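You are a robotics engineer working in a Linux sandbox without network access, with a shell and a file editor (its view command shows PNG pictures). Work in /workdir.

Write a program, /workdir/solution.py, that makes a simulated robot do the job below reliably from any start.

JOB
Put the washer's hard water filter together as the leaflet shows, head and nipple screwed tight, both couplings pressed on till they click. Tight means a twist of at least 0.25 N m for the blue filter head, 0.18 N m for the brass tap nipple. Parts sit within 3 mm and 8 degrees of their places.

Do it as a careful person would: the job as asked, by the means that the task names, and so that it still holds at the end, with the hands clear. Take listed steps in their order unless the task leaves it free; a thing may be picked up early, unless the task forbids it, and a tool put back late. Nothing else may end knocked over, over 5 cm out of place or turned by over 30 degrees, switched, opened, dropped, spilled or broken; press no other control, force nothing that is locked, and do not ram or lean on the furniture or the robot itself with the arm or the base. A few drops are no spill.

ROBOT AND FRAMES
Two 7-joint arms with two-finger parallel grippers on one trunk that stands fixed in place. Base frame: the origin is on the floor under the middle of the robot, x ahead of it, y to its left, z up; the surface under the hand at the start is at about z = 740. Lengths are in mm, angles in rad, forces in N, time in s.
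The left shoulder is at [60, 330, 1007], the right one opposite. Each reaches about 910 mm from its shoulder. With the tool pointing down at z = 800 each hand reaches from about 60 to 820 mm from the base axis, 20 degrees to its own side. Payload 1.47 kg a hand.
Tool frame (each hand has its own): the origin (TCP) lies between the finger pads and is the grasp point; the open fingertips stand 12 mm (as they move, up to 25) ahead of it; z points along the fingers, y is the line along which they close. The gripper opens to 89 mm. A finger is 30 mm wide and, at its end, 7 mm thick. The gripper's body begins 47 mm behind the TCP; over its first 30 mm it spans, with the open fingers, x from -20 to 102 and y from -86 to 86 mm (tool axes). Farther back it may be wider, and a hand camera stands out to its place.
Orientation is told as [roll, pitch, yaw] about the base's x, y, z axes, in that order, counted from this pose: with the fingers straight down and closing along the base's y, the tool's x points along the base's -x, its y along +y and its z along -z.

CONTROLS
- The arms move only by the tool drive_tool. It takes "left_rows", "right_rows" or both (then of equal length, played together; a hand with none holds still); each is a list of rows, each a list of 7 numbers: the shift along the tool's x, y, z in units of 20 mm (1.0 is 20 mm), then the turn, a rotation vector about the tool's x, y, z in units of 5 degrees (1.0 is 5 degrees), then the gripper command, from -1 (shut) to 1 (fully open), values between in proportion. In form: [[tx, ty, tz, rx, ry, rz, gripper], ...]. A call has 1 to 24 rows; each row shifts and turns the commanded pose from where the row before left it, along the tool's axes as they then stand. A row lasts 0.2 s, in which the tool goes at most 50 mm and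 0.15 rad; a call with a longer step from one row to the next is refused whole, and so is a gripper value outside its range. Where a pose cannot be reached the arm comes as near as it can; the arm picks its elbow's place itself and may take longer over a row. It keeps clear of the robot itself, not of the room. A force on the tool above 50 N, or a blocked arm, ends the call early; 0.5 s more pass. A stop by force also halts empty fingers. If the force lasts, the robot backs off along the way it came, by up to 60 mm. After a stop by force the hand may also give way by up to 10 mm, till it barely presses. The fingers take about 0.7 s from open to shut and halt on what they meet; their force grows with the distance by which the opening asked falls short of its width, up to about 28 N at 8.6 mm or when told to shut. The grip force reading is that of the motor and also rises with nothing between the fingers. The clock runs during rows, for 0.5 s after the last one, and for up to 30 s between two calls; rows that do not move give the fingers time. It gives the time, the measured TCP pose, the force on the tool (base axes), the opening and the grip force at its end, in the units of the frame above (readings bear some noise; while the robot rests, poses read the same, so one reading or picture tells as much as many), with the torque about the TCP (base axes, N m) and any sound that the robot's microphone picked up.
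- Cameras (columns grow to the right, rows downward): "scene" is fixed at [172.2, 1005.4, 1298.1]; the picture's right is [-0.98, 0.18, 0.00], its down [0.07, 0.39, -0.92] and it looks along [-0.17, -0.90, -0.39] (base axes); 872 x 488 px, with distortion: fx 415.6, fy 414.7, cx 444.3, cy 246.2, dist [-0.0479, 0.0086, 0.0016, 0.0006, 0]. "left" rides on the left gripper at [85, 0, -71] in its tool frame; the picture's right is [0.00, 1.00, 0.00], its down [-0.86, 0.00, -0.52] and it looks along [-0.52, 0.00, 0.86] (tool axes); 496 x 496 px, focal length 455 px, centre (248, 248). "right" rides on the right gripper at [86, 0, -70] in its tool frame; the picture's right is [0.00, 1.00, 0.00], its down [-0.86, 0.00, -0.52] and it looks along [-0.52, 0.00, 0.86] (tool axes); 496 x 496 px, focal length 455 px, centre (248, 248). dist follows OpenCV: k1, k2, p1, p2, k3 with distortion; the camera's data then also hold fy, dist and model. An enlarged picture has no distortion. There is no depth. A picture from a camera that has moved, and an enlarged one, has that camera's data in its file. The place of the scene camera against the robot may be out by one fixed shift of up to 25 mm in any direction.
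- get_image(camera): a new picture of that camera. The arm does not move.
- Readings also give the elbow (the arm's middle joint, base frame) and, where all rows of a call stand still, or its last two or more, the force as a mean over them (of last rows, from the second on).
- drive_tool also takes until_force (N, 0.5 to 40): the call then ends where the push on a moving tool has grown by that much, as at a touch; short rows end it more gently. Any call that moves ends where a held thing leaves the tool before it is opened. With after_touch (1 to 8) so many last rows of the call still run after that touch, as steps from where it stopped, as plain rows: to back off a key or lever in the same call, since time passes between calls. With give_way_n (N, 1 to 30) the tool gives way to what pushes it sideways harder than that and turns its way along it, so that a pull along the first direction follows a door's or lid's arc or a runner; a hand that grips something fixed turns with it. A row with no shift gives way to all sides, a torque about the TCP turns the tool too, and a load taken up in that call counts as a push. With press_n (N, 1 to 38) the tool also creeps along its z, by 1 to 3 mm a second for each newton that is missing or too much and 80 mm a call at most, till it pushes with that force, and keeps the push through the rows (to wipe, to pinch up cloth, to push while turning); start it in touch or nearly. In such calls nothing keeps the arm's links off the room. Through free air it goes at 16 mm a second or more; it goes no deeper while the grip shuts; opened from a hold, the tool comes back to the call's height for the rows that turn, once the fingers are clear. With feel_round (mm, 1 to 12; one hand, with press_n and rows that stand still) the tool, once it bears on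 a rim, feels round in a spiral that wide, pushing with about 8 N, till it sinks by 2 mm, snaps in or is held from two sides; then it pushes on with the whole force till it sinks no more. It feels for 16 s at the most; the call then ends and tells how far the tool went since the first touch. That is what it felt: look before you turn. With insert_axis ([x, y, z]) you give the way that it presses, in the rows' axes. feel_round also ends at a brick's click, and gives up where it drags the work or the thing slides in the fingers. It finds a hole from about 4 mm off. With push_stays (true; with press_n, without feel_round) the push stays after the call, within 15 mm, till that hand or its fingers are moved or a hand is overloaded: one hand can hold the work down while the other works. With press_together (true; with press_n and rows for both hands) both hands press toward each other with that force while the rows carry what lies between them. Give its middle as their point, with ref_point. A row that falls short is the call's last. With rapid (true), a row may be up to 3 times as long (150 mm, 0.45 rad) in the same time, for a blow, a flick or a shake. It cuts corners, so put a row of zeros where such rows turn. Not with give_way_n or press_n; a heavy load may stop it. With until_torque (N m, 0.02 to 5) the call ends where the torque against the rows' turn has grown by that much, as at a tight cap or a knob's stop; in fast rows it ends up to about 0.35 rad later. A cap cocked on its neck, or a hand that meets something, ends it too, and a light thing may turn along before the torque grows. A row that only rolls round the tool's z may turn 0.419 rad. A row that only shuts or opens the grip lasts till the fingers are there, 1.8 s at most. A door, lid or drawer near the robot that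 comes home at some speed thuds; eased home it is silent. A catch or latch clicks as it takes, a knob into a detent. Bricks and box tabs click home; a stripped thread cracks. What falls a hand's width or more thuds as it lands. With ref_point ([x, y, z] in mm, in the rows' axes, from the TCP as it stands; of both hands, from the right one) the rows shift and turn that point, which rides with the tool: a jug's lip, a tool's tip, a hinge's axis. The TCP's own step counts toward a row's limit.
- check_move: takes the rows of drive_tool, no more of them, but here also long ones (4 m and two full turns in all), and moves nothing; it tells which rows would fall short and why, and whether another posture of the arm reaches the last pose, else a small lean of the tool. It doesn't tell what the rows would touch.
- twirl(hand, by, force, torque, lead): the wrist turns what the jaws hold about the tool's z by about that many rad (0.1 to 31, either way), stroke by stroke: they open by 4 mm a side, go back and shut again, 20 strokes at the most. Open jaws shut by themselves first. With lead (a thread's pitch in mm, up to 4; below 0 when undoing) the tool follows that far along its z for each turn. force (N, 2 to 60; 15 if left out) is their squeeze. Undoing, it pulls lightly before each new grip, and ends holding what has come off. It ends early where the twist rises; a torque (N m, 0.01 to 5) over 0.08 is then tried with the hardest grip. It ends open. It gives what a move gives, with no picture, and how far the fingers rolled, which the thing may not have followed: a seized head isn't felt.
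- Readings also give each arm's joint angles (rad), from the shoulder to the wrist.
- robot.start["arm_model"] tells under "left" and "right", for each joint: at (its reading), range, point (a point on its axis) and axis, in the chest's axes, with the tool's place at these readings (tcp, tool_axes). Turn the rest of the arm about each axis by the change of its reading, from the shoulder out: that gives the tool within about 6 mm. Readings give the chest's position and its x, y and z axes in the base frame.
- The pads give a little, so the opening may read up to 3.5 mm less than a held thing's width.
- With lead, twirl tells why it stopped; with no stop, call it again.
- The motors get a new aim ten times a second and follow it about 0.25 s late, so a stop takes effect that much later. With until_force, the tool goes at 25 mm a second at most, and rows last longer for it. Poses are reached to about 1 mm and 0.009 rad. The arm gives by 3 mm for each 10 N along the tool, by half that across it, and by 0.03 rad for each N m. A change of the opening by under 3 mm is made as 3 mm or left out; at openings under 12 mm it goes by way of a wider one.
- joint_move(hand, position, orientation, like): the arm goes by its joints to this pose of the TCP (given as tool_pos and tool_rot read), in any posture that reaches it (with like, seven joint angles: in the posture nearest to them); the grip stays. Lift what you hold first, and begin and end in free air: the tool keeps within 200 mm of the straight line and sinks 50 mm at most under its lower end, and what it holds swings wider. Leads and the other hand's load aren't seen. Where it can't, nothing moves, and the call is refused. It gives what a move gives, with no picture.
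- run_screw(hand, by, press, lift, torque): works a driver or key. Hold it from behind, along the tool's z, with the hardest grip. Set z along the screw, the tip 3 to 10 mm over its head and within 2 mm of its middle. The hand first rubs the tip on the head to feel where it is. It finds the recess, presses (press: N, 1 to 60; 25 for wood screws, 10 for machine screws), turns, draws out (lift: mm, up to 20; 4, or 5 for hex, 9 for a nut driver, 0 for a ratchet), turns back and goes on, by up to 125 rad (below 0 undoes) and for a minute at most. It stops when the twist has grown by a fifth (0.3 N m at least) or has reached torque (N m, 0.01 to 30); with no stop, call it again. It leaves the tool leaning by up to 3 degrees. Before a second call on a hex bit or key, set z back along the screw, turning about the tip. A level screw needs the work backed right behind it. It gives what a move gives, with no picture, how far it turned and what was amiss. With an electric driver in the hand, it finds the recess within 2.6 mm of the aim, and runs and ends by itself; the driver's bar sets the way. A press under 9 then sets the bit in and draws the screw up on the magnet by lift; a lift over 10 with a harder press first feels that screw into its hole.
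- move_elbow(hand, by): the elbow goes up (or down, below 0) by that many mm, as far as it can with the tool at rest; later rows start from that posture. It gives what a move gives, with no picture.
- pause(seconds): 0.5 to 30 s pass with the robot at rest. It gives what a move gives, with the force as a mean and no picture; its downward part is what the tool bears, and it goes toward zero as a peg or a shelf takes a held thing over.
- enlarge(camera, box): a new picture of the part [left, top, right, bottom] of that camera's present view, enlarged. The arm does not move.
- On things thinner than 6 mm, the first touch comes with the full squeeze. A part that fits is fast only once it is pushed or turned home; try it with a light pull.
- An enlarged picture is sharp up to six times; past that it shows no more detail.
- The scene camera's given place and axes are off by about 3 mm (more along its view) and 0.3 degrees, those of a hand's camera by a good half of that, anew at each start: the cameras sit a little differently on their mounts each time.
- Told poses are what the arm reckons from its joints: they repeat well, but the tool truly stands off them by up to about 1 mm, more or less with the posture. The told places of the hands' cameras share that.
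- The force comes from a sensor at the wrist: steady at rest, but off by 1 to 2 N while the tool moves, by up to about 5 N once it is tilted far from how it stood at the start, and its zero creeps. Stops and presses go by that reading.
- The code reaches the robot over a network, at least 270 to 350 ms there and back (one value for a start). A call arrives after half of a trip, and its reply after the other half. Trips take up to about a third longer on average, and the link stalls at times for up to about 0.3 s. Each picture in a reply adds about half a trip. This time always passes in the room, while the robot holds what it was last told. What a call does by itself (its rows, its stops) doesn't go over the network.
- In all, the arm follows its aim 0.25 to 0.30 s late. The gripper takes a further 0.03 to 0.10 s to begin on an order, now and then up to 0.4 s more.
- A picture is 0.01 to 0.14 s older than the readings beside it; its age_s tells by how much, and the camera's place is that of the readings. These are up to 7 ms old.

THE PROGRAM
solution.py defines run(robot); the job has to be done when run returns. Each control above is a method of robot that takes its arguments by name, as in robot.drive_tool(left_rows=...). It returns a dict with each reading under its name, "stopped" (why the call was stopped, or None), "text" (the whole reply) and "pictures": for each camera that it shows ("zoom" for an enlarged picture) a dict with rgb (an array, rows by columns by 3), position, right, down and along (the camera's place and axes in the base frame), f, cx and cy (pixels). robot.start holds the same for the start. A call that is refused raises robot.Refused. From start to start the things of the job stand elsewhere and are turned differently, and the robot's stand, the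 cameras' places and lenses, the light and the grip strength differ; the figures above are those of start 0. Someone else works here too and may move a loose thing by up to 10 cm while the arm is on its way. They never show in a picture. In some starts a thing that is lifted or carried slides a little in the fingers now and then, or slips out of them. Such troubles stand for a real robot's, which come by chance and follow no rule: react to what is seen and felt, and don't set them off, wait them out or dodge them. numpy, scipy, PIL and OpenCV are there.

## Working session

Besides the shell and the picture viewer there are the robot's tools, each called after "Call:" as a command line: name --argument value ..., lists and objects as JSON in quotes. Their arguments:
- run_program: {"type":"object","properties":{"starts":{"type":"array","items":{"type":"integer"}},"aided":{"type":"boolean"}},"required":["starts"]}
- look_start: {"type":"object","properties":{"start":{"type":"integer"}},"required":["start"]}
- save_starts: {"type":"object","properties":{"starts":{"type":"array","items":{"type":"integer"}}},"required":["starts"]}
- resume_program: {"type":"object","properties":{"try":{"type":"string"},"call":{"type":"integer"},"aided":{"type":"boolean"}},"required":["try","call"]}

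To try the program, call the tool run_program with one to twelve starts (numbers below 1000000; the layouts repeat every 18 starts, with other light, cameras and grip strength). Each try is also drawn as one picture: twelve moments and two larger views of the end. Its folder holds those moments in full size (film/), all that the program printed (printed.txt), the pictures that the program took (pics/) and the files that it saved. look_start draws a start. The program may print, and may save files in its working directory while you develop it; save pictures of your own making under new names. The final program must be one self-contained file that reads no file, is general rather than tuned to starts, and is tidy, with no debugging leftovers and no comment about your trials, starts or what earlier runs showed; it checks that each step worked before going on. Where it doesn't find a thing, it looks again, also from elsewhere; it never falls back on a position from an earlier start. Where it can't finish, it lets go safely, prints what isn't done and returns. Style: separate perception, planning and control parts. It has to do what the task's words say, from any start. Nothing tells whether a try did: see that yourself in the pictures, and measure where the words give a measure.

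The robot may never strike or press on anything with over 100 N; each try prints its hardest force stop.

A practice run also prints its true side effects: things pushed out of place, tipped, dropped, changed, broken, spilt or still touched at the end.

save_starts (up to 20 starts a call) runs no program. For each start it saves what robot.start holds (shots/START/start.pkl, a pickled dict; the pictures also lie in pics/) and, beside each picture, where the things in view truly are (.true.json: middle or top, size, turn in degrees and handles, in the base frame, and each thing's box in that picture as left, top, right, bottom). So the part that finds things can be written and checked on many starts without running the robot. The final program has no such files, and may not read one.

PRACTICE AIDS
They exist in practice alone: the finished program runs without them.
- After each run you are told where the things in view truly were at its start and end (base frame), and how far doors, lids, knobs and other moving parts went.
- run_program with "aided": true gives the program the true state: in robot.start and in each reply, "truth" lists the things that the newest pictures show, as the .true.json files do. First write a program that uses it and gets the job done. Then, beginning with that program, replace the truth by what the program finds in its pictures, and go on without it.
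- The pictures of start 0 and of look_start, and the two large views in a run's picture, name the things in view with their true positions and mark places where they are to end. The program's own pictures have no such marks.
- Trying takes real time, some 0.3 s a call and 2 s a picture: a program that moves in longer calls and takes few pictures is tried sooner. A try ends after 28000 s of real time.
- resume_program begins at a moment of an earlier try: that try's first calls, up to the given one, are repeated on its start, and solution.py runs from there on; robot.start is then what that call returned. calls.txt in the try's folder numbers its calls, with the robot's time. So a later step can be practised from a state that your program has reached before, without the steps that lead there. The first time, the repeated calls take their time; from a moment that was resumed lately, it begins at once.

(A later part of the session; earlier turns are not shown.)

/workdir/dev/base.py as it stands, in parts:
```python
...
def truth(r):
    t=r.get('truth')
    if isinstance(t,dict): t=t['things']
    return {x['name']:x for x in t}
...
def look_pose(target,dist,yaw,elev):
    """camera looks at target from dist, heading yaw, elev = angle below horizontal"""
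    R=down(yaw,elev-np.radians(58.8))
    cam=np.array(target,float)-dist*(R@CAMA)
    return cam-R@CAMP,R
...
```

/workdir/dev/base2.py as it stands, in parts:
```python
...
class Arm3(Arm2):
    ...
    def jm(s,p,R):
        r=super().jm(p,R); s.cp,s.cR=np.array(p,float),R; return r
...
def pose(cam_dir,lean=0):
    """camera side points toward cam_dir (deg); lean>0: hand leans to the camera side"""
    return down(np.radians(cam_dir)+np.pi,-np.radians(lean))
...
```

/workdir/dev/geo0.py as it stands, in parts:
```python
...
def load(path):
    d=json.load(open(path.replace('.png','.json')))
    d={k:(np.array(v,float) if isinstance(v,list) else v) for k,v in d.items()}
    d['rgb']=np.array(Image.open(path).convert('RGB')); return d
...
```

View /tmp/a.png

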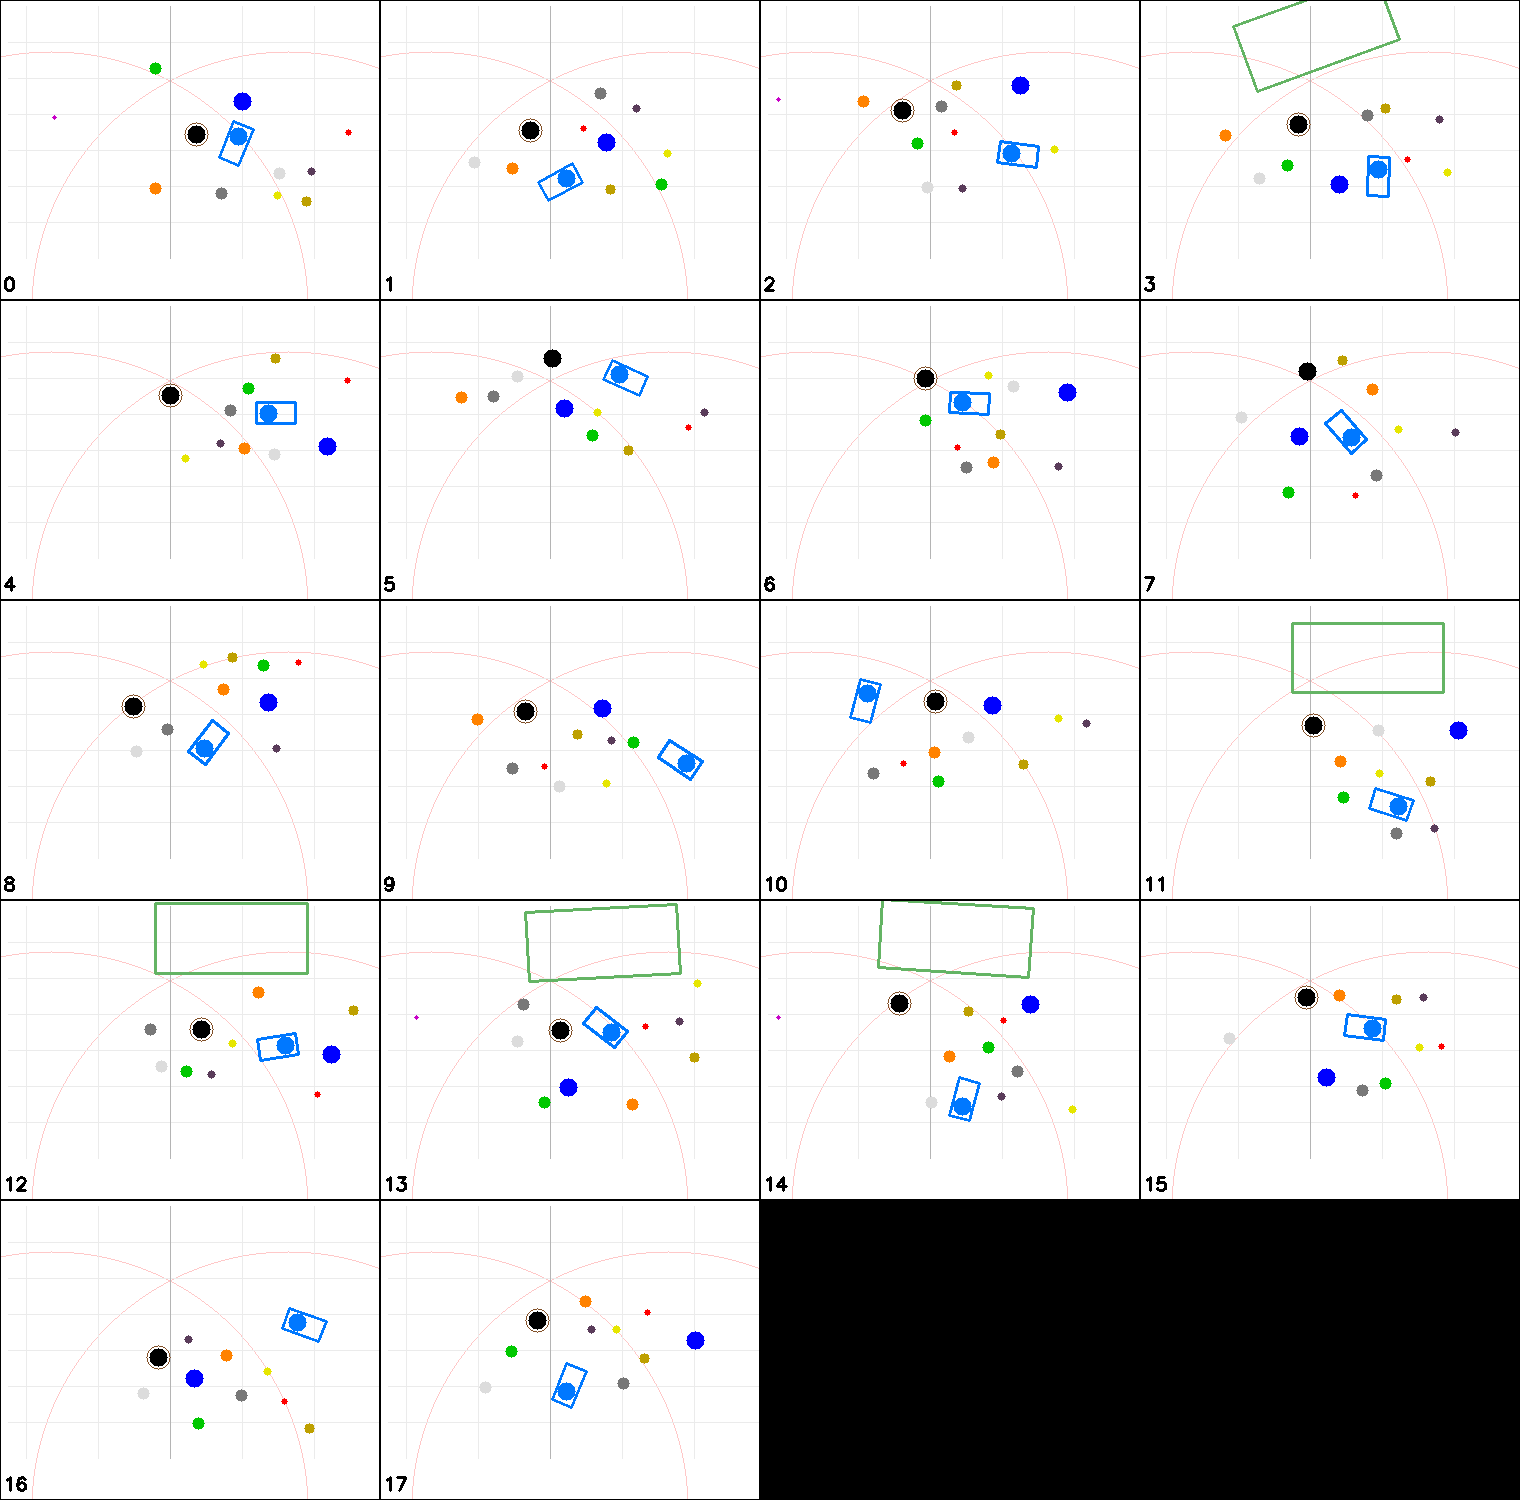

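```bash
cd /workdir; python3 - <<'EOF'
import pickle,numpy as np
np.set_printoptions(precision=2,suppress=True,linewidth=200)
for s in range(0,18):
    d=pickle.load(open(f'shots/{s}/start.pkl','rb'))
    print(s,np.array(d['left_tool_pos']),np.array(d['left_tool_rot']),np.array(d['right_tool_pos']),np.array(d['right_tool_rot']),round(d['pictures']['left']['f'],1),round(d['pictures']['right']['f'],1),d['pictures']['left']['cx'],d['chest position'])
print(d.keys()); print({k:v for k,v in d['pictures']['left'].items() if k!='rgb'})
EOF
cat dev/base.py dev/base2.py > solution.py; cat >> solution.py <<'EOF'
import json
def run(robot):
    ctx={'last':robot.start}
    L=Arm3(robot,'left',ctx);A=Arm3(robot,'right',ctx)
    out=[]
    def view(A,t,yaw,d=560,el=68):
        p,R=look_pose([t[0],t[1],740],d,np.radians(yaw),np.radians(el)); A.jm(p,R)
        r=robot.get_image(camera=A.side); out.append(truth(r))
    view(L,(500,130),5)
    L.jm([280,380,1080],pose(-90,0))
    view(A,(480,-130),-5)
    view(A,(450,-430),-30)
    view(A,(660,-330),-20,el=62)
    json.dump(out,open('truth.json','w'))
EOF
```

```text
0 [ 462.7   -1.2 1007.1] [ 0. -0. -0.] [ 265.1 -379.5 1070.9] [0. 0. 0.] 455.4 455.4 248.0 [0.1, -0.1, 1007.1]
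1 [ 449.8  112.  1044.8] [-0. -0.  0.] [ 335.6 -200.4 1028.6] [0.01 0.   0.  ] 455.4 455.4 248.0 [-0.0, 0.0, 1007.0]
2 [ 434.5  159.4 1034.5] [ 0.  0. -0.] [ 395.1 -240.9 1056. ] [0. 0. 0.] 455.4 455.4 248.0 [-0.0, 0.0, 1006.9]
3 [ 450.7  106.  1048.3] [0. 0. 0.] [ 383.1 -259.9 1060.6] [0. 0. 0.] 455.4 455.4 248.0 [0.1, -0.1, 1007.0]
4 [ 462.7   -2.2 1042.6] [-0.  0. -0.] [ 419.7 -484.3 1019.8] [0. 0. 0.] 455.4 455.4 248.0 [0.0, -0.0, 1007.1]
5 [ 390.6   28.5 1088.8] [-0.  0.  0.] [ 448.3 -378.9 1048. ] [ 0. -0.  0.] 455.4 455.4 248.0 [0.1, -0.1, 1007.0]
6 [ 462.8    4.9 1069.8] [0. 0. 0.] [ 426.5 -321.3 1062.5] [-0.  0.  0.] 455.4 455.4 248.0 [0.0, 0.1, 1006.9]
7 [ 376.   108.5 1103.6] [0. 0. 0.] [ 447.6 -319.4 1073.3] [0. 0. 0.] 455.4 455.4 248.0 [0.0, 0.0, 1007.0]
8 [ 451.5  101.3 1030.4] [-0.  0.  0.] [ 355.4 -296.8 1000.8] [0. 0. 0.] 455.4 455.4 248.0 [0.0, -0.1, 1007.1]
9 [ 380.8   90.6 1077.8] [0. 0. 0.] [ 388.6 -250.5 1055.5] [0. 0. 0.] 455.4 455.4 248.0 [0.0, -0.0, 1006.9]
10 [ 437.2  151.2 1005.5] [0. 0. 0.] [ 402.  -229.4 1055.4] [0. 0. 0.] 455.4 455.4 248.0 [-0.0, 0.0, 1006.9]
11 [ 458.6  -68.  1023.6] [-0.  0.  0.] [ 445.7 -461.5 1024.2] [-0. -0. -0.] 455.4 455.4 248.0 [0.2, -0.1, 1007.1]
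12 [ 459.   -59.9 1010.4] [0. 0. 0.] [ 419.9 -467.9 1035.8] [0. 0. 0.] 455.4 455.4 248.0 [0.0, 0.1, 1007.0]
13 [ 552.8   21.7 1001.2] [ 0.  0. -0.] [ 425.3 -441.4 1068.2] [0. 0. 0.] 455.4 455.4 248.0 [-0.1, 0.1, 1007.1]
14 [ 448.7  112.7 1023.6] [ 0. -0.  0.] [ 422.2 -377.9 1105. ] [0. 0. 0.] 455.4 455.4 248.0 [-0.0, 0.1, 1006.9]
15 [ 388.    51.5 1096.6] [-0. -0.  0.] [ 391.6 -358.5 1050.2] [0. 0. 0.] 455.4 455.4 248.0 [0.1, -0.0, 1006.9]
16 [ 391.4  -21.6 1101. ] [0. 0. 0.] [ 317.9 -336.  1022.1] [0. 0. 0.] 455.4 455.4 248.0 [-0.0, 0.1, 1006.8]
17 [ 378.7   97.8 1075.6] [ 0. -0.  0.] [ 379.8 -264.3 1099. ] [0. 0. 0.] 455.4 455.4 248.0 [0.1, 0.1, 1007.2]
dict_keys(['stopped', 'text', 'clock', 'left_tool_pos', 'left_tool_rot', 'left_wrist_force', 'left_wrist_torque', 'left_opening', 'left_gripper_force', 'left_joint angles', 'left_elbow', 'right_tool_pos', 'right_tool_rot', 'right_wrist_force', 'right_wrist_torque', 'right_opening', 'right_gripper_force', 'right_joint angles', 'right_elbow', 'chest position', 'chest axes', 'pictures', 'arm_model'])
{'position': array([ 294.7,   96.7, 1145.8]), 'right': array([0., 1., 0.]), 'down': array([ 0.86, -0.  ,  0.52]), 'along': array([ 0.52,  0.  , -0.86]), 'f': 455.4, 'cx': 248.0, 'cy': 248.0, 'age_s': 0.022}
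```

Call:
run_program --starts '[18,19,20,22,23,24,25,26,27,28,29,30]' --aided true

```text
start 18: the program ran to its end; ended at 17 s after 9 calls; force stops 0; side effects: none; picture: runs/016_start18/film.png
truly, at the start (base frame, mm): clear filter bowl middle [519.0, -184.0, 791.0], turned 158.0 degrees; steel strainer middle [378.0, -144.0, 746.0], turned 96.0 degrees; white pleated cartridge middle [436.0, -304.0, 758.0], turned -18.0 degrees; green divider middle [726.0, 39.0, 746.0], turned 150.0 degrees; orange descaler cartridge middle [394.0, 39.0, 753.0], turned -152.0 degrees; black sealing ring middle [543.0, -73.0, 755.0], turned -83.0 degrees; red screen washer middle [549.0, -495.0, 747.0], turned 160.0 degrees; blue filter head middle [634.0, -202.0, 755.0], turned -14.0 degrees; brass tap nipple middle [356.0, -380.0, 754.0], turned 145.0 degrees; yellow hose coupling middle [373.0, -299.0, 752.0], turned -140.0 degrees; grey hose coupling middle [439.0, -394.0, 752.0], turned -134.0 degrees; wooden ring rest middle [543.0, -73.0, 746.0], turned -83.0 degrees
truly, at the end (base frame, mm): clear filter bowl middle [519.0, -184.0, 791.0], turned 158.0 degrees; steel strainer middle [378.0, -144.0, 746.0], turned 96.0 degrees; white pleated cartridge middle [436.0, -304.0, 758.0], turned -18.0 degrees; green divider middle [726.0, 39.0, 746.0], turned 150.0 degrees; orange descaler cartridge middle [394.0, 39.0, 753.0], turned -152.0 degrees; black sealing ring middle [543.0, -73.0, 755.0], turned -83.0 degrees; red screen washer middle [549.0, -495.0, 747.0], turned 160.0 degrees; blue filter head middle [634.0, -202.0, 755.0], turned -14.0 degrees; brass tap nipple middle [356.0, -380.0, 754.0], turned 145.0 degrees;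 yellow hose coupling middle [373.0, -299.0, 752.0], turned -140.0 degrees; grey hose coupling middle [439.0, -394.0, 752.0], turned -134.0 degrees
jm left e 0.0 dq [-0.01 -0.    0.01  0.    0.   -0.   -0.  ] dp [-0.28  0.06  0.06] dt 2.3 None
jm left e 0.0 dq [-0. -0.  0.  0.  0. -0. -0.] dp [ 0.  -0.8 -0.5] dt 2.5 None
jm right e 0.0 dq [-0. -0.  0.  0. -0. -0.  0.] dp [0.42 0.04 0.16] dt 6.5 None
jm right e 0.0 dq [ 0.05 -0.   -0.03  0.   -0.01 -0.    0.02] dp [-0.24 -0.42 -0.24] dt 2.4 None
jm right e 0.0 dq [-0.03  0.    0.03 -0.    0.    0.    0.  ] dp [ 0.02  0.55 -0.41] dt 2.1 None

start 19: the program ran to its end; ended at 12 s after 9 calls; force stops 0; side effects: none; picture: runs/016_start19/film.png
truly, at the start (base frame, mm): clear filter bowl middle [410.0, -29.0, 791.0], turned 119.0 degrees; steel strainer middle [657.0, -140.0, 746.0], turned -144.0 degrees; white pleated cartridge middle [466.0, 210.0, 758.0], turned -83.0 degrees; green divider middle [405.0, -309.0, 746.0], turned -61.0 degrees; orange descaler cartridge middle [448.0, 105.0, 753.0], turned 14.0 degrees; black sealing ring middle [554.0, 54.0, 755.0], turned -90.0 degrees; red screen washer middle [561.0, -92.0, 747.0], turned -81.0 degrees; blue filter head middle [521.0, -156.0, 755.0], turned -173.0 degrees; brass tap nipple middle [390.0, -167.0, 754.0], turned -122.0 degrees; yellow hose coupling middle [489.0, -326.0, 752.0], turned -106.0 degrees; grey hose coupling middle [615.0, -241.0, 752.0], turned -144.0 degrees; wooden ring rest middle [554.0, 54.0, 746.0], turned -90.0 degrees
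truly, at the end (base frame, mm): clear filter bowl middle [410.0, -29.0, 791.0], turned 119.0 degrees; steel strainer middle [657.0, -140.0, 746.0], turned -144.0 degrees; white pleated cartridge middle [466.0, 210.0, 758.0], turned -83.0 degrees; green divider middle [405.0, -309.0, 746.0], turned -61.0 degrees; orange descaler cartridge middle [448.0, 105.0, 753.0], turned 14.0 degrees; black sealing ring middle [554.0, 54.0, 755.0], turned -90.0 degrees; red screen washer middle [561.0, -92.0, 747.0], turned -81.0 degrees; blue filter head middle [521.0, -156.0, 755.0], turned -173.0 degrees; brass tap nipple middle [390.0, -167.0, 754.0], turned -122.0 degrees; yellow hose coupling middle [489.0, -326.0, 752.0], turned -106.0 degrees; grey hose coupling middle [615.0, -241.0, 752.0], turned -144.0 degrees
jm left e 0.0 dq [ 0.01 -0.   -0.01  0.   -0.   -0.    0.  ] dp [-0.08  0.26 -0.44] dt 1.6 None
jm left e 0.0 dq [ 0. -0. -0.  0. -0.  0.  0.] dp [-0.3 -0.1  0.1] dt 2.8 None
jm right e 0.0 dq [ 0.01 -0.   -0.    0.   -0.   -0.    0.  ] dp [-0.28  0.34  0.46] dt 1.7 None
jm right e 0.0 dq [ 0.05 -0.   -0.03  0.   -0.01 -0.    0.02] dp [-0.34 -0.52  0.56] dt 2.8 None
jm right e 0.0 dq [-0.03  0.01  0.03 -0.01  0.    0.01 -0.  ] dp [ 0.32  0.35 -0.31] dt 2.4 None

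start 20: the program ran to its end; ended at 17 s after 9 calls; force stops 0; side effects: none; picture: runs/016_start20/film.png
truly, at the start (base frame, mm): clear filter bowl middle [487.0, -245.0, 791.0], turned -97.0 degrees; steel strainer middle [621.0, -31.0, 746.0], turned 12.0 degrees; white pleated cartridge middle [395.0, 6.0, 758.0], turned 134.0 degrees; green divider middle [518.0, 36.0, 746.0], turned 99.0 degrees; orange descaler cartridge middle [634.0, 185.0, 753.0], turned 106.0 degrees; black sealing ring middle [610.0, 77.0, 755.0], turned -82.0 degrees; red screen washer middle [549.0, -69.0, 747.0], turned -42.0 degrees; blue filter head middle [678.0, -250.0, 755.0], turned -15.0 degrees; brass tap nipple middle [679.0, -73.0, 754.0], turned 85.0 degrees; yellow hose coupling middle [501.0, -346.0, 752.0], turned 24.0 degrees; grey hose coupling middle [394.0, -89.0, 752.0], turned 152.0 degrees; wooden ring rest middle [610.0, 77.0, 746.0], turned -82.0 degrees; white guide roller middle [640.0, 420.0, 748.0], turned -90.0 degrees
truly, at the end (base frame, mm): clear filter bowl middle [487.0, -245.0, 791.0], turned -97.0 degrees; steel strainer middle [621.0, -31.0, 746.0], turned 12.0 degrees; white pleated cartridge middle [395.0, 6.0, 758.0], turned 134.0 degrees; green divider middle [518.0, 36.0, 746.0], turned 99.0 degrees; orange descaler cartridge middle [634.0, 185.0, 753.0], turned 106.0 degrees; black sealing ring middle [610.0, 77.0, 755.0], turned -82.0 degrees; red screen washer middle [549.0, -69.0, 747.0], turned -42.0 degrees; blue filter head middle [678.0, -250.0, 755.0], turned -15.0 degrees; brass tap nipple middle [679.0, -73.0, 754.0], turned 85.0 degrees; yellow hose coupling middle [501.0, -346.0, 752.0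], turned 24.0 degrees; grey hose coupling middle [394.0, -89.0, 752.0], turned 152.0 degrees
jm left e 0.0 dq [-0.03 -0.    0.03  0.01  0.   -0.01 -0.  ] dp [-0.58 -0.54 -0.34] dt 1.7 None
jm left e 0.0 dq [-0. -0. -0.  0.  0. -0. -0.] dp [0.4 0.6 0.2] dt 2.5 None
jm right e 0.0 dq [-0.06  0.    0.05 -0.    0.01  0.   -0.01] dp [ 0.32  0.34 -0.04] dt 7.0 None
jm right e 0.0 dq [ 0.05 -0.   -0.03 -0.   -0.01 -0.    0.02] dp [ 0.06 -0.22  0.56] dt 2.6 None
jm right e 0.0 dq [-0.03  0.    0.02  0.    0.    0.   -0.  ] dp [-0.08 -1.25 -0.41] dt 3.0 None

start 22: the program ran to its end; ended at 16 s after 9 calls; force stops 0; side effects: none; picture: runs/016_start22/film.png
truly, at the start (base frame, mm): clear filter bowl middle [603.0, -294.0, 791.0], turned -89.0 degrees; steel strainer middle [609.0, -168.0, 746.0], turned 10.0 degrees; white pleated cartridge middle [487.0, -291.0, 758.0], turned -59.0 degrees; green divider middle [670.0, -219.0, 746.0], turned -1.0 degrees; orange descaler cartridge middle [504.0, -207.0, 753.0], turned 176.0 degrees; black sealing ring middle [652.0, -2.0, 755.0], turned -69.0 degrees; red screen washer middle [693.0, -492.0, 747.0], turned 164.0 degrees; blue filter head middle [510.0, -437.0, 755.0], turned 42.0 degrees; brass tap nipple middle [755.0, -292.0, 754.0], turned -52.0 degrees; yellow hose coupling middle [476.0, -42.0, 752.0], turned 95.0 degrees; grey hose coupling middle [517.0, -141.0, 752.0], turned -164.0 degrees; wooden ring rest middle [652.0, -2.0, 746.0], turned -69.0 degrees
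truly, at the end (base frame, mm): clear filter bowl middle [603.0, -294.0, 791.0], turned -89.0 degrees; steel strainer middle [609.0, -168.0, 746.0], turned 10.0 degrees; white pleated cartridge middle [487.0, -291.0, 758.0], turned -59.0 degrees; green divider middle [670.0, -219.0, 746.0], turned -1.0 degrees; orange descaler cartridge middle [504.0, -207.0, 753.0], turned 176.0 degrees; black sealing ring middle [652.0, -2.0, 755.0], turned -69.0 degrees; red screen washer middle [693.0, -492.0, 747.0], turned 164.0 degrees; blue filter head middle [510.0, -437.0, 755.0], turned 42.0 degrees; brass tap nipple middle [755.0, -292.0, 754.0], turned -52.0 degrees; yellow hose coupling middle [476.0, -42.0, 752.0], turned 95.0 degrees; grey hose coupling middle [517.0, -141.0, 752.0], turned -164.0 degrees
jm left e 0.0 dq [ 0.07 -0.   -0.06  0.   -0.01 -0.01  0.01] dp [-0.08  0.26  0.06] dt 1.4 None
jm left e 0.0 dq [ 0.  0. -0. -0. -0.  0.  0.] dp [-0.1  0.1  0.1] dt 2.7 None
jm right e 0.0 dq [-0.06 -0.    0.05  0.    0.01 -0.   -0.01] dp [ 0.22  0.54 -0.04] dt 6.6 None
jm right e 0.0 dq [ 0.05  0.   -0.03 -0.   -0.01 -0.    0.02] dp [0.96 0.58 0.06] dt 3.1 None
jm right e 0.0 dq [-0.03  0.01  0.03 -0.01  0.    0.01  0.  ] dp [1.32 1.15 0.09] dt 2.0 None

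start 23: the program ran to its end; ended at 17 s after 9 calls; force stops 0; side effects: none; picture: runs/016_start23/film.png
truly, at the start (base frame, mm): clear filter bowl middle [700.0, -211.0, 791.0], turned -115.0 degrees; steel strainer middle [650.0, 156.0, 746.0], turned -124.0 degrees; white pleated cartridge middle [703.0, 90.0, 758.0], turned 7.0 degrees; green divider middle [539.0, -118.0, 746.0], turned -80.0 degrees; orange descaler cartridge middle [646.0, 245.0, 753.0], turned -144.0 degrees; black sealing ring middle [754.0, -6.0, 755.0], turned -72.0 degrees; red screen washer middle [563.0, -385.0, 747.0], turned 87.0 degrees; blue filter head middle [615.0, -41.0, 755.0], turned 134.0 degrees; brass tap nipple middle [500.0, -218.0, 754.0], turned 157.0 degrees; yellow hose coupling middle [605.0, -133.0, 752.0], turned -81.0 degrees; grey hose coupling middle [603.0, -428.0, 752.0], turned -145.0 degrees; white guide roller middle [740.0, 520.0, 748.0], turned -90.0 degrees
truly, at the end (base frame, mm): clear filter bowl middle [700.0, -211.0, 791.0], turned -115.0 degrees; steel strainer middle [650.0, 156.0, 746.0], turned -124.0 degrees; white pleated cartridge middle [703.0, 90.0, 758.0], turned 7.0 degrees; green divider middle [539.0, -118.0, 746.0], turned -80.0 degrees; orange descaler cartridge middle [646.0, 245.0, 753.0], turned -144.0 degrees; black sealing ring middle [754.0, -6.0, 755.0], turned -72.0 degrees; red screen washer middle [563.0, -385.0, 747.0], turned 87.0 degrees; blue filter head middle [615.0, -41.0, 755.0], turned 134.0 degrees; brass tap nipple middle [500.0, -218.0, 754.0], turned 157.0 degrees; yellow hose coupling middle [605.0, -133.0, 752.0], turned -81.0 degrees; grey hose coupling middle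 [603.0, -428.0, 752.0], turned -145.0 degrees
jm left e 0.0 dq [-0.05 -0.    0.04  0.    0.01 -0.   -0.01] dp [0.32 0.26 0.36] dt 6.7 None
jm left e 0.0 dq [-0.  0. -0. -0.  0.  0. -0.] dp [0.1 0.4 0.1] dt 2.6 None
jm right e 0.0 dq [-0.    0.    0.01 -0.   -0.    0.    0.  ] dp [-0.68  0.14  0.36] dt 1.6 None
jm right e 0.0 dq [ 0.05 -0.   -0.03  0.   -0.01 -0.    0.02] dp [ 0.26  0.58 -0.34] dt 3.2 None
jm right e 0.0 dq [-0.03  0.    0.03  0.    0.   -0.   -0.  ] dp [ 1.02  1.05 -0.51] dt 2.2 None

start 24: the program ran to its end; ended at 17 s after 9 calls; force stops 0; side effects: none; picture: runs/016_start24/film.png
truly, at the start (base frame, mm): clear filter bowl middle [630.0, -109.0, 791.0], turned -92.0 degrees; steel strainer middle [452.0, -100.0, 746.0], turned 119.0 degrees; white pleated cartridge middle [676.0, -233.0, 758.0], turned -46.0 degrees; green divider middle [581.0, 12.0, 746.0], turned -169.0 degrees; orange descaler cartridge middle [466.0, -175.0, 753.0], turned -162.0 degrees; black sealing ring middle [700.0, 13.0, 755.0], turned -91.0 degrees; red screen washer middle [508.0, -76.0, 747.0], turned -164.0 degrees; blue filter head middle [661.0, -382.0, 755.0], turned -74.0 degrees; brass tap nipple middle [543.0, -197.0, 754.0], turned -12.0 degrees; yellow hose coupling middle [708.0, -163.0, 752.0], turned 178.0 degrees; grey hose coupling middle [454.0, -358.0, 752.0], turned 86.0 degrees; wooden ring rest middle [700.0, 13.0, 746.0], turned -91.0 degrees
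truly, at the end (base frame, mm): clear filter bowl middle [630.0, -109.0, 791.0], turned -92.0 degrees; steel strainer middle [452.0, -100.0, 746.0], turned 119.0 degrees; white pleated cartridge middle [676.0, -233.0, 758.0], turned -46.0 degrees; green divider middle [581.0, 12.0, 746.0], turned -169.0 degrees; orange descaler cartridge middle [466.0, -175.0, 753.0], turned -162.0 degrees; black sealing ring middle [700.0, 13.0, 755.0], turned -91.0 degrees; red screen washer middle [508.0, -76.0, 747.0], turned -164.0 degrees; blue filter head middle [661.0, -382.0, 755.0], turned -74.0 degrees; brass tap nipple middle [543.0, -197.0, 754.0], turned -12.0 degrees; yellow hose coupling middle [708.0, -163.0, 752.0], turned 178.0 degrees; grey hose coupling middle [454.0, -358.0, 752.0], turned 86.0 degrees
jm left e 0.0 dq [-0.01 -0.01  0.01  0.   -0.   -0.    0.  ] dp [-0.28 -0.14  0.46] dt 1.5 None
jm left e 0.0 dq [-0.  0.  0. -0. -0.  0.  0.] dp [-0.4  0.1  0.3] dt 2.4 None
jm right e 0.0 dq [-0. -0.  0.  0. -0. -0. -0.] dp [ 0.12 -0.36 -0.14] dt 6.7 None
jm right e 0.0 dq [ 0.05  0.   -0.03 -0.   -0.01 -0.    0.02] dp [1.16 0.38 0.26] dt 3.0 None
jm right e 0.0 dq [-0.01 -0.    0.01  0.    0.   -0.   -0.  ] dp [-0.68 -0.85 -0.11] dt 2.7 None

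start 25: the program ran to its end; ended at 11 s after 9 calls; force stops 0; side effects: none; picture: runs/016_start25/film.png
truly, at the start (base frame, mm): clear filter bowl middle [551.0, -101.0, 791.0], turned 41.0 degrees; steel strainer middle [428.0, -184.0, 746.0], turned 60.0 degrees; white pleated cartridge middle [589.0, 191.0, 758.0], turned -177.0 degrees; green divider middle [382.0, 59.0, 746.0], turned -66.0 degrees; orange descaler cartridge middle [669.0, -173.0, 753.0], turned 135.0 degrees; black sealing ring middle [717.0, 7.0, 755.0], turned -120.0 degrees; red screen washer middle [373.0, -126.0, 747.0], turned 120.0 degrees; blue filter head middle [537.0, 30.0, 755.0], turned 124.0 degrees; brass tap nipple middle [748.0, -89.0, 754.0], turned 107.0 degrees; yellow hose coupling middle [558.0, -245.0, 752.0], turned 148.0 degrees; grey hose coupling middle [549.0, -403.0, 752.0], turned 104.0 degrees
truly, at the end (base frame, mm): clear filter bowl middle [551.0, -101.0, 791.0], turned 41.0 degrees; steel strainer middle [428.0, -184.0, 746.0], turned 60.0 degrees; white pleated cartridge middle [589.0, 191.0, 758.0], turned -177.0 degrees; green divider middle [382.0, 59.0, 746.0], turned -66.0 degrees; orange descaler cartridge middle [669.0, -173.0, 753.0], turned 135.0 degrees; black sealing ring middle [717.0, 7.0, 755.0], turned -120.0 degrees; red screen washer middle [373.0, -126.0, 747.0], turned 120.0 degrees; blue filter head middle [537.0, 30.0, 755.0], turned 124.0 degrees; brass tap nipple middle [748.0, -89.0, 754.0], turned 107.0 degrees; yellow hose coupling middle [558.0, -245.0, 752.0], turned 148.0 degrees; grey hose coupling middle [549.0, -403.0, 752.0], turned 104.0 degrees
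jm left e 0.0 dq [-0.01 -0.    0.    0.    0.   -0.   -0.  ] dp [ 0.22  0.86 -0.24] dt 1.5 None
jm left e 0.0 dq [-0. -0.  0.  0. -0.  0. -0.] dp [-0.1  0.3 -0.2] dt 2.4 None
jm right e 0.0 dq [-0.02  0.    0.02 -0.    0.    0.   -0.  ] dp [-0.38  0.44  0.26] dt 1.7 None
jm right e 0.0 dq [ 0.04 -0.   -0.03 -0.   -0.01 -0.    0.01] dp [-0.04 -0.72  0.46] dt 2.4 None
jm right e 0.0 dq [-0.03  0.    0.03 -0.    0.    0.    0.  ] dp [0.12 0.55 0.09] dt 2.1 None

start 26: the program ran to its end; ended at 16 s after 9 calls; force stops 0; side effects: none; picture: runs/016_start26/film.png
truly, at the start (base frame, mm): clear filter bowl middle [521.0, -108.0, 791.0], turned -37.0 degrees; steel strainer middle [558.0, 8.0, 746.0], turned 129.0 degrees; white pleated cartridge middle [495.0, 92.0, 758.0], turned 153.0 degrees; green divider middle [734.0, -261.0, 746.0], turned -144.0 degrees; orange descaler cartridge middle [668.0, -148.0, 753.0], turned 153.0 degrees; black sealing ring middle [622.0, 102.0, 755.0], turned -98.0 degrees; red screen washer middle [744.0, -356.0, 747.0], turned -15.0 degrees; blue filter head middle [631.0, -274.0, 755.0], turned 87.0 degrees; brass tap nipple middle [756.0, -174.0, 754.0], turned -119.0 degrees; yellow hose coupling middle [738.0, -93.0, 752.0], turned 1.0 degrees; grey hose coupling middle [505.0, -295.0, 752.0], turned -115.0 degrees; wooden ring rest middle [622.0, 102.0, 746.0], turned -98.0 degrees
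truly, at the end (base frame, mm): clear filter bowl middle [521.0, -108.0, 791.0], turned -37.0 degrees; steel strainer middle [558.0, 8.0, 746.0], turned 129.0 degrees; white pleated cartridge middle [495.0, 92.0, 758.0], turned 153.0 degrees; green divider middle [734.0, -261.0, 746.0], turned -144.0 degrees; orange descaler cartridge middle [668.0, -148.0, 753.0], turned 153.0 degrees; black sealing ring middle [622.0, 102.0, 755.0], turned -98.0 degrees; red screen washer middle [744.0, -356.0, 747.0], turned -15.0 degrees; blue filter head middle [631.0, -274.0, 755.0], turned 87.0 degrees; brass tap nipple middle [756.0, -174.0, 754.0], turned -119.0 degrees; yellow hose coupling middle [738.0, -93.0, 752.0], turned 1.0 degrees; grey hose coupling middle [505.0, -295.0, 752.0], turned -115.0 degrees
jm left e 0.0 dq [-0.01 -0.01  0.    0.01  0.   -0.01 -0.  ] dp [0.32 0.26 0.06] dt 1.5 None
jm left e 0.0 dq [-0. -0. -0.  0.  0. -0. -0.] dp [-0.7  0.2 -0.3] dt 2.8 None
jm right e 0.0 dq [-0.05  0.    0.04 -0.    0.01  0.   -0.01] dp [0.22 0.74 0.16] dt 6.8 None
jm right e 0.0 dq [ 0.05 -0.   -0.03  0.   -0.01 -0.    0.02] dp [-0.14 -0.22  0.06] dt 2.6 None
jm right e 0.0 dq [-0.02  0.01  0.02 -0.01 -0.    0.01  0.  ] dp [0.22 0.35 0.29] dt 2.0 None

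start 27: the program ran to its end; ended at 12 s after 9 calls; force stops 0; side effects: none; picture: runs/016_start27/film.png
truly, at the start (base frame, mm): clear filter bowl middle [473.0, -362.0, 791.0], turned 57.0 degrees; steel strainer middle [448.0, 104.0, 746.0], turned 106.0 degrees; white pleated cartridge middle [400.0, -25.0, 758.0], turned 108.0 degrees; green divider middle [521.0, -232.0, 746.0], turned -121.0 degrees; orange descaler cartridge middle [585.0, 201.0, 753.0], turned -41.0 degrees; black sealing ring middle [607.0, 67.0, 755.0], turned -74.0 degrees; red screen washer middle [454.0, 16.0, 747.0], turned -67.0 degrees; blue filter head middle [615.0, -146.0, 755.0], turned 11.0 degrees; brass tap nipple middle [543.0, -75.0, 754.0], turned 125.0 degrees; yellow hose coupling middle [407.0, -156.0, 752.0], turned 172.0 degrees; grey hose coupling middle [527.0, -170.0, 752.0], turned -109.0 degrees; wooden ring rest middle [607.0, 67.0, 746.0], turned -74.0 degrees
truly, at the end (base frame, mm): clear filter bowl middle [473.0, -362.0, 791.0], turned 57.0 degrees; steel strainer middle [448.0, 104.0, 746.0], turned 106.0 degrees; white pleated cartridge middle [400.0, -25.0, 758.0], turned 108.0 degrees; green divider middle [521.0, -232.0, 746.0], turned -121.0 degrees; orange descaler cartridge middle [585.0, 201.0, 753.0], turned -41.0 degrees; black sealing ring middle [607.0, 67.0, 755.0], turned -74.0 degrees; red screen washer middle [454.0, 16.0, 747.0], turned -67.0 degrees; blue filter head middle [615.0, -146.0, 755.0], turned 11.0 degrees; brass tap nipple middle [543.0, -75.0, 754.0], turned 125.0 degrees; yellow hose coupling middle [407.0, -156.0, 752.0], turned 172.0 degrees; grey hose coupling middle [527.0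, -170.0, 752.0], turned -109.0 degrees
jm left e 0.0 dq [ 0.01 -0.   -0.01  0.   -0.   -0.    0.  ] dp [-0.48 -0.34 -0.24] dt 1.5 None
jm left e 0.0 dq [ 0. -0. -0.  0. -0. -0.  0.] dp [-0.1  0.  -0.4] dt 2.7 None
jm right e 0.0 dq [-0. -0.  0.  0. -0. -0.  0.] dp [-0.38  0.04 -0.34] dt 1.7 None
jm right e 0.0 dq [ 0.04 -0.   -0.03 -0.   -0.01  0.    0.01] dp [-0.44 -0.42  0.16] dt 2.6 None
jm right e 0.0 dq [-0.04 -0.    0.03  0.   -0.   -0.   -0.  ] dp [-0.68 -0.55 -0.21] dt 2.9 None

start 28: the program ran to its end; ended at 12 s after 9 calls; force stops 0; side effects: none; picture: runs/016_start28/film.png
truly, at the start (base frame, mm): clear filter bowl middle [637.0, 179.0, 791.0], turned 166.0 degrees; steel strainer middle [435.0, 157.0, 746.0], turned -30.0 degrees; white pleated cartridge middle [535.0, -108.0, 758.0], turned 129.0 degrees; green divider middle [412.0, -24.0, 746.0], turned 111.0 degrees; orange descaler cartridge middle [494.0, -12.0, 753.0], turned 57.0 degrees; black sealing ring middle [635.0, -16.0, 755.0], turned -104.0 degrees; red screen washer middle [463.0, 73.0, 747.0], turned -126.0 degrees; blue filter head middle [623.0, -174.0, 755.0], turned -144.0 degrees; brass tap nipple middle [459.0, -262.0, 754.0], turned 17.0 degrees; yellow hose coupling middle [588.0, -357.0, 752.0], turned -156.0 degrees; grey hose coupling middle [575.0, -436.0, 752.0], turned -104.0 degrees; wooden ring rest middle [635.0, -16.0, 746.0], turned -104.0 degrees
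truly, at the end (base frame, mm): clear filter bowl middle [637.0, 179.0, 791.0], turned 166.0 degrees; steel strainer middle [435.0, 157.0, 746.0], turned -30.0 degrees; white pleated cartridge middle [535.0, -108.0, 758.0], turned 129.0 degrees; green divider middle [412.0, -24.0, 746.0], turned 111.0 degrees; orange descaler cartridge middle [494.0, -12.0, 753.0], turned 57.0 degrees; black sealing ring middle [635.0, -16.0, 755.0], turned -104.0 degrees; red screen washer middle [463.0, 73.0, 747.0], turned -126.0 degrees; blue filter head middle [623.0, -174.0, 755.0], turned -144.0 degrees; brass tap nipple middle [459.0, -262.0, 754.0], turned 17.0 degrees; yellow hose coupling middle [588.0, -357.0, 752.0], turned -156.0 degrees; grey hose coupling middle [575.0, -436.0, 752.0], turned -104.0 degrees
jm left e 0.0 dq [ 0. -0. -0.  0. -0. -0.  0.] dp [-0.38 -0.04 -0.34] dt 1.5 None
jm left e 0.0 dq [-0. -0. -0.  0. -0.  0.  0.] dp [-0.5  0.4  0.3] dt 2.8 None
jm right e 0.0 dq [ 0. -0. -0.  0.  0. -0. -0.] dp [-0.08  0.04  0.46] dt 1.7 None
jm right e 0.0 dq [ 0.05 -0.   -0.03 -0.   -0.01 -0.    0.01] dp [-0.44 -0.12  0.56] dt 2.7 None
jm right e 0.0 dq [-0.01  0.01  0.01 -0.   -0.    0.    0.  ] dp [-0.18  0.55 -0.41] dt 2.1 None

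start 29: the program ran to its end; ended at 18 s after 9 calls; force stops 0; side effects: none; picture: runs/016_start29/film.png
truly, at the start (base frame, mm): clear filter bowl middle [349.0, -226.0, 791.0], turned 73.0 degrees; white pleated cartridge middle [553.0, -189.0, 758.0], turned 146.0 degrees; green divider middle [369.0, -92.0, 746.0], turned -137.0 degrees; orange descaler cartridge middle [469.0, -84.0, 753.0], turned -89.0 degrees; black sealing ring middle [569.0, -9.0, 755.0], turned -90.0 degrees; red screen washer middle [353.0, -395.0, 747.0], turned -34.0 degrees; blue filter head middle [555.0, -413.0, 755.0], turned -121.0 degrees; brass tap nipple middle [412.0, -336.0, 754.0], turned 72.0 degrees; yellow hose coupling middle [436.0, -194.0, 752.0], turned 163.0 degrees; grey hose coupling middle [282.0, -346.0, 752.0], turned 144.0 degrees; wooden ring rest middle [569.0, -9.0, 746.0], turned -90.0 degrees; leaflet middle [755.0, -161.0, 873.0], turned -90.0 degrees
truly, at the end (base frame, mm): clear filter bowl middle [349.0, -226.0, 791.0], turned 73.0 degrees; white pleated cartridge middle [553.0, -189.0, 758.0], turned 146.0 degrees; green divider middle [369.0, -92.0, 746.0], turned -137.0 degrees; orange descaler cartridge middle [469.0, -84.0, 753.0], turned -89.0 degrees; black sealing ring middle [569.0, -9.0, 755.0], turned -90.0 degrees; red screen washer middle [353.0, -395.0, 747.0], turned -34.0 degrees; blue filter head middle [555.0, -413.0, 755.0], turned -121.0 degrees; brass tap nipple middle [412.0, -336.0, 754.0], turned 72.0 degrees; yellow hose coupling middle [436.0, -194.0, 752.0], turned 163.0 degrees; grey hose coupling middle [282.0, -346.0, 752.0], turned 144.0 degrees; white guide roller middle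 [540.0, 370.0, 748.0], turned -90.0 degrees; white guide roller middle [540.0, 420.0, 748.0], turned -90.0 degrees; white guide roller middle [540.0, 470.0, 748.0], turned -90.0 degrees; leaflet middle [755.0, -161.0, 873.0], turned -90.0 degrees
jm left e 0.0 dq [-0.06 -0.    0.05  0.    0.01  0.   -0.01] dp [-0.18  0.36 -0.34] dt 1.9 None
jm left e 0.0 dq [-0.  0.  0.  0. -0.  0. -0.] dp [0.  0.5 0. ] dt 2.7 None
jm right e 0.0 dq [-0.03  0.    0.02 -0.    0.    0.   -0.  ] dp [0.32 0.04 0.06] dt 6.7 None
jm right e 0.0 dq [ 0.05 -0.   -0.03 -0.   -0.01 -0.    0.02] dp [-0.24 -0.42  0.46] dt 2.4 None
jm right e 0.0 dq [-0.04 -0.    0.03  0.    0.01  0.   -0.  ] dp [-0.78 -1.25  0.09] dt 3.1 None

start 30: the program ran to its end; ended at 17 s after 9 calls; force stops 0; side effects: none; picture: runs/016_start30/film.png
truly, at the start (base frame, mm): clear filter bowl middle [508.0, -300.0, 791.0], turned 99.0 degrees; steel strainer middle [556.0, 55.0, 746.0], turned -25.0 degrees; white pleated cartridge middle [455.0, 23.0, 758.0], turned 173.0 degrees; green divider middle [439.0, -47.0, 746.0], turned -24.0 degrees; orange descaler cartridge middle [659.0, -246.0, 753.0], turned 178.0 degrees; black sealing ring middle [558.0, -87.0, 755.0], turned -94.0 degrees; red screen washer middle [376.0, -409.0, 747.0], turned -71.0 degrees; blue filter head middle [488.0, -448.0, 755.0], turned -47.0 degrees; brass tap nipple middle [609.0, -510.0, 754.0], turned 134.0 degrees; yellow hose coupling middle [519.0, -174.0, 752.0], turned 111.0 degrees; grey hose coupling middle [433.0, -114.0, 752.0], turned -65.0 degrees; wooden ring rest middle [558.0, -87.0, 746.0], turned -94.0 degrees; leaflet middle [810.0, -171.0, 873.0], turned -90.0 degrees
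truly, at the end (base frame, mm): clear filter bowl middle [508.0, -300.0, 791.0], turned 99.0 degrees; steel strainer middle [556.0, 55.0, 746.0], turned -25.0 degrees; white pleated cartridge middle [455.0, 23.0, 758.0], turned 173.0 degrees; green divider middle [439.0, -47.0, 746.0], turned -24.0 degrees; orange descaler cartridge middle [659.0, -246.0, 753.0], turned 178.0 degrees; black sealing ring middle [558.0, -87.0, 755.0], turned -94.0 degrees; red screen washer middle [376.0, -409.0, 747.0], turned -71.0 degrees; blue filter head middle [488.0, -448.0, 755.0], turned -47.0 degrees; brass tap nipple middle [609.0, -510.0, 754.0], turned 134.0 degrees; yellow hose coupling middle [519.0, -174.0, 752.0], turned 111.0 degrees; grey hose coupling middle [433.0, -114.0, 752.0], turned -65.0 degrees
jm left e 0.0 dq [-0.06 -0.01  0.05  0.01  0.01 -0.   -0.01] dp [-0.48  0.26  0.26] dt 1.7 None
jm left e 0.0 dq [-0. -0.  0.  0. -0. -0.  0.] dp [ 0.1 -0.1  0. ] dt 2.8 None
jm right e 0.0 dq [-0.04  0.    0.03 -0.    0.    0.   -0.01] dp [-0.18 -0.16 -0.14] dt 6.6 None
jm right e 0.0 dq [ 0.04 -0.   -0.03 -0.   -0.01 -0.    0.02] dp [-0.04 -0.42 -0.14] dt 2.6 None
jm right e 0.0 dq [-0.02  0.01  0.02 -0.01  0.    0.01 -0.  ] dp [ 1.02  0.85 -0.41] dt 2.3 None
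```

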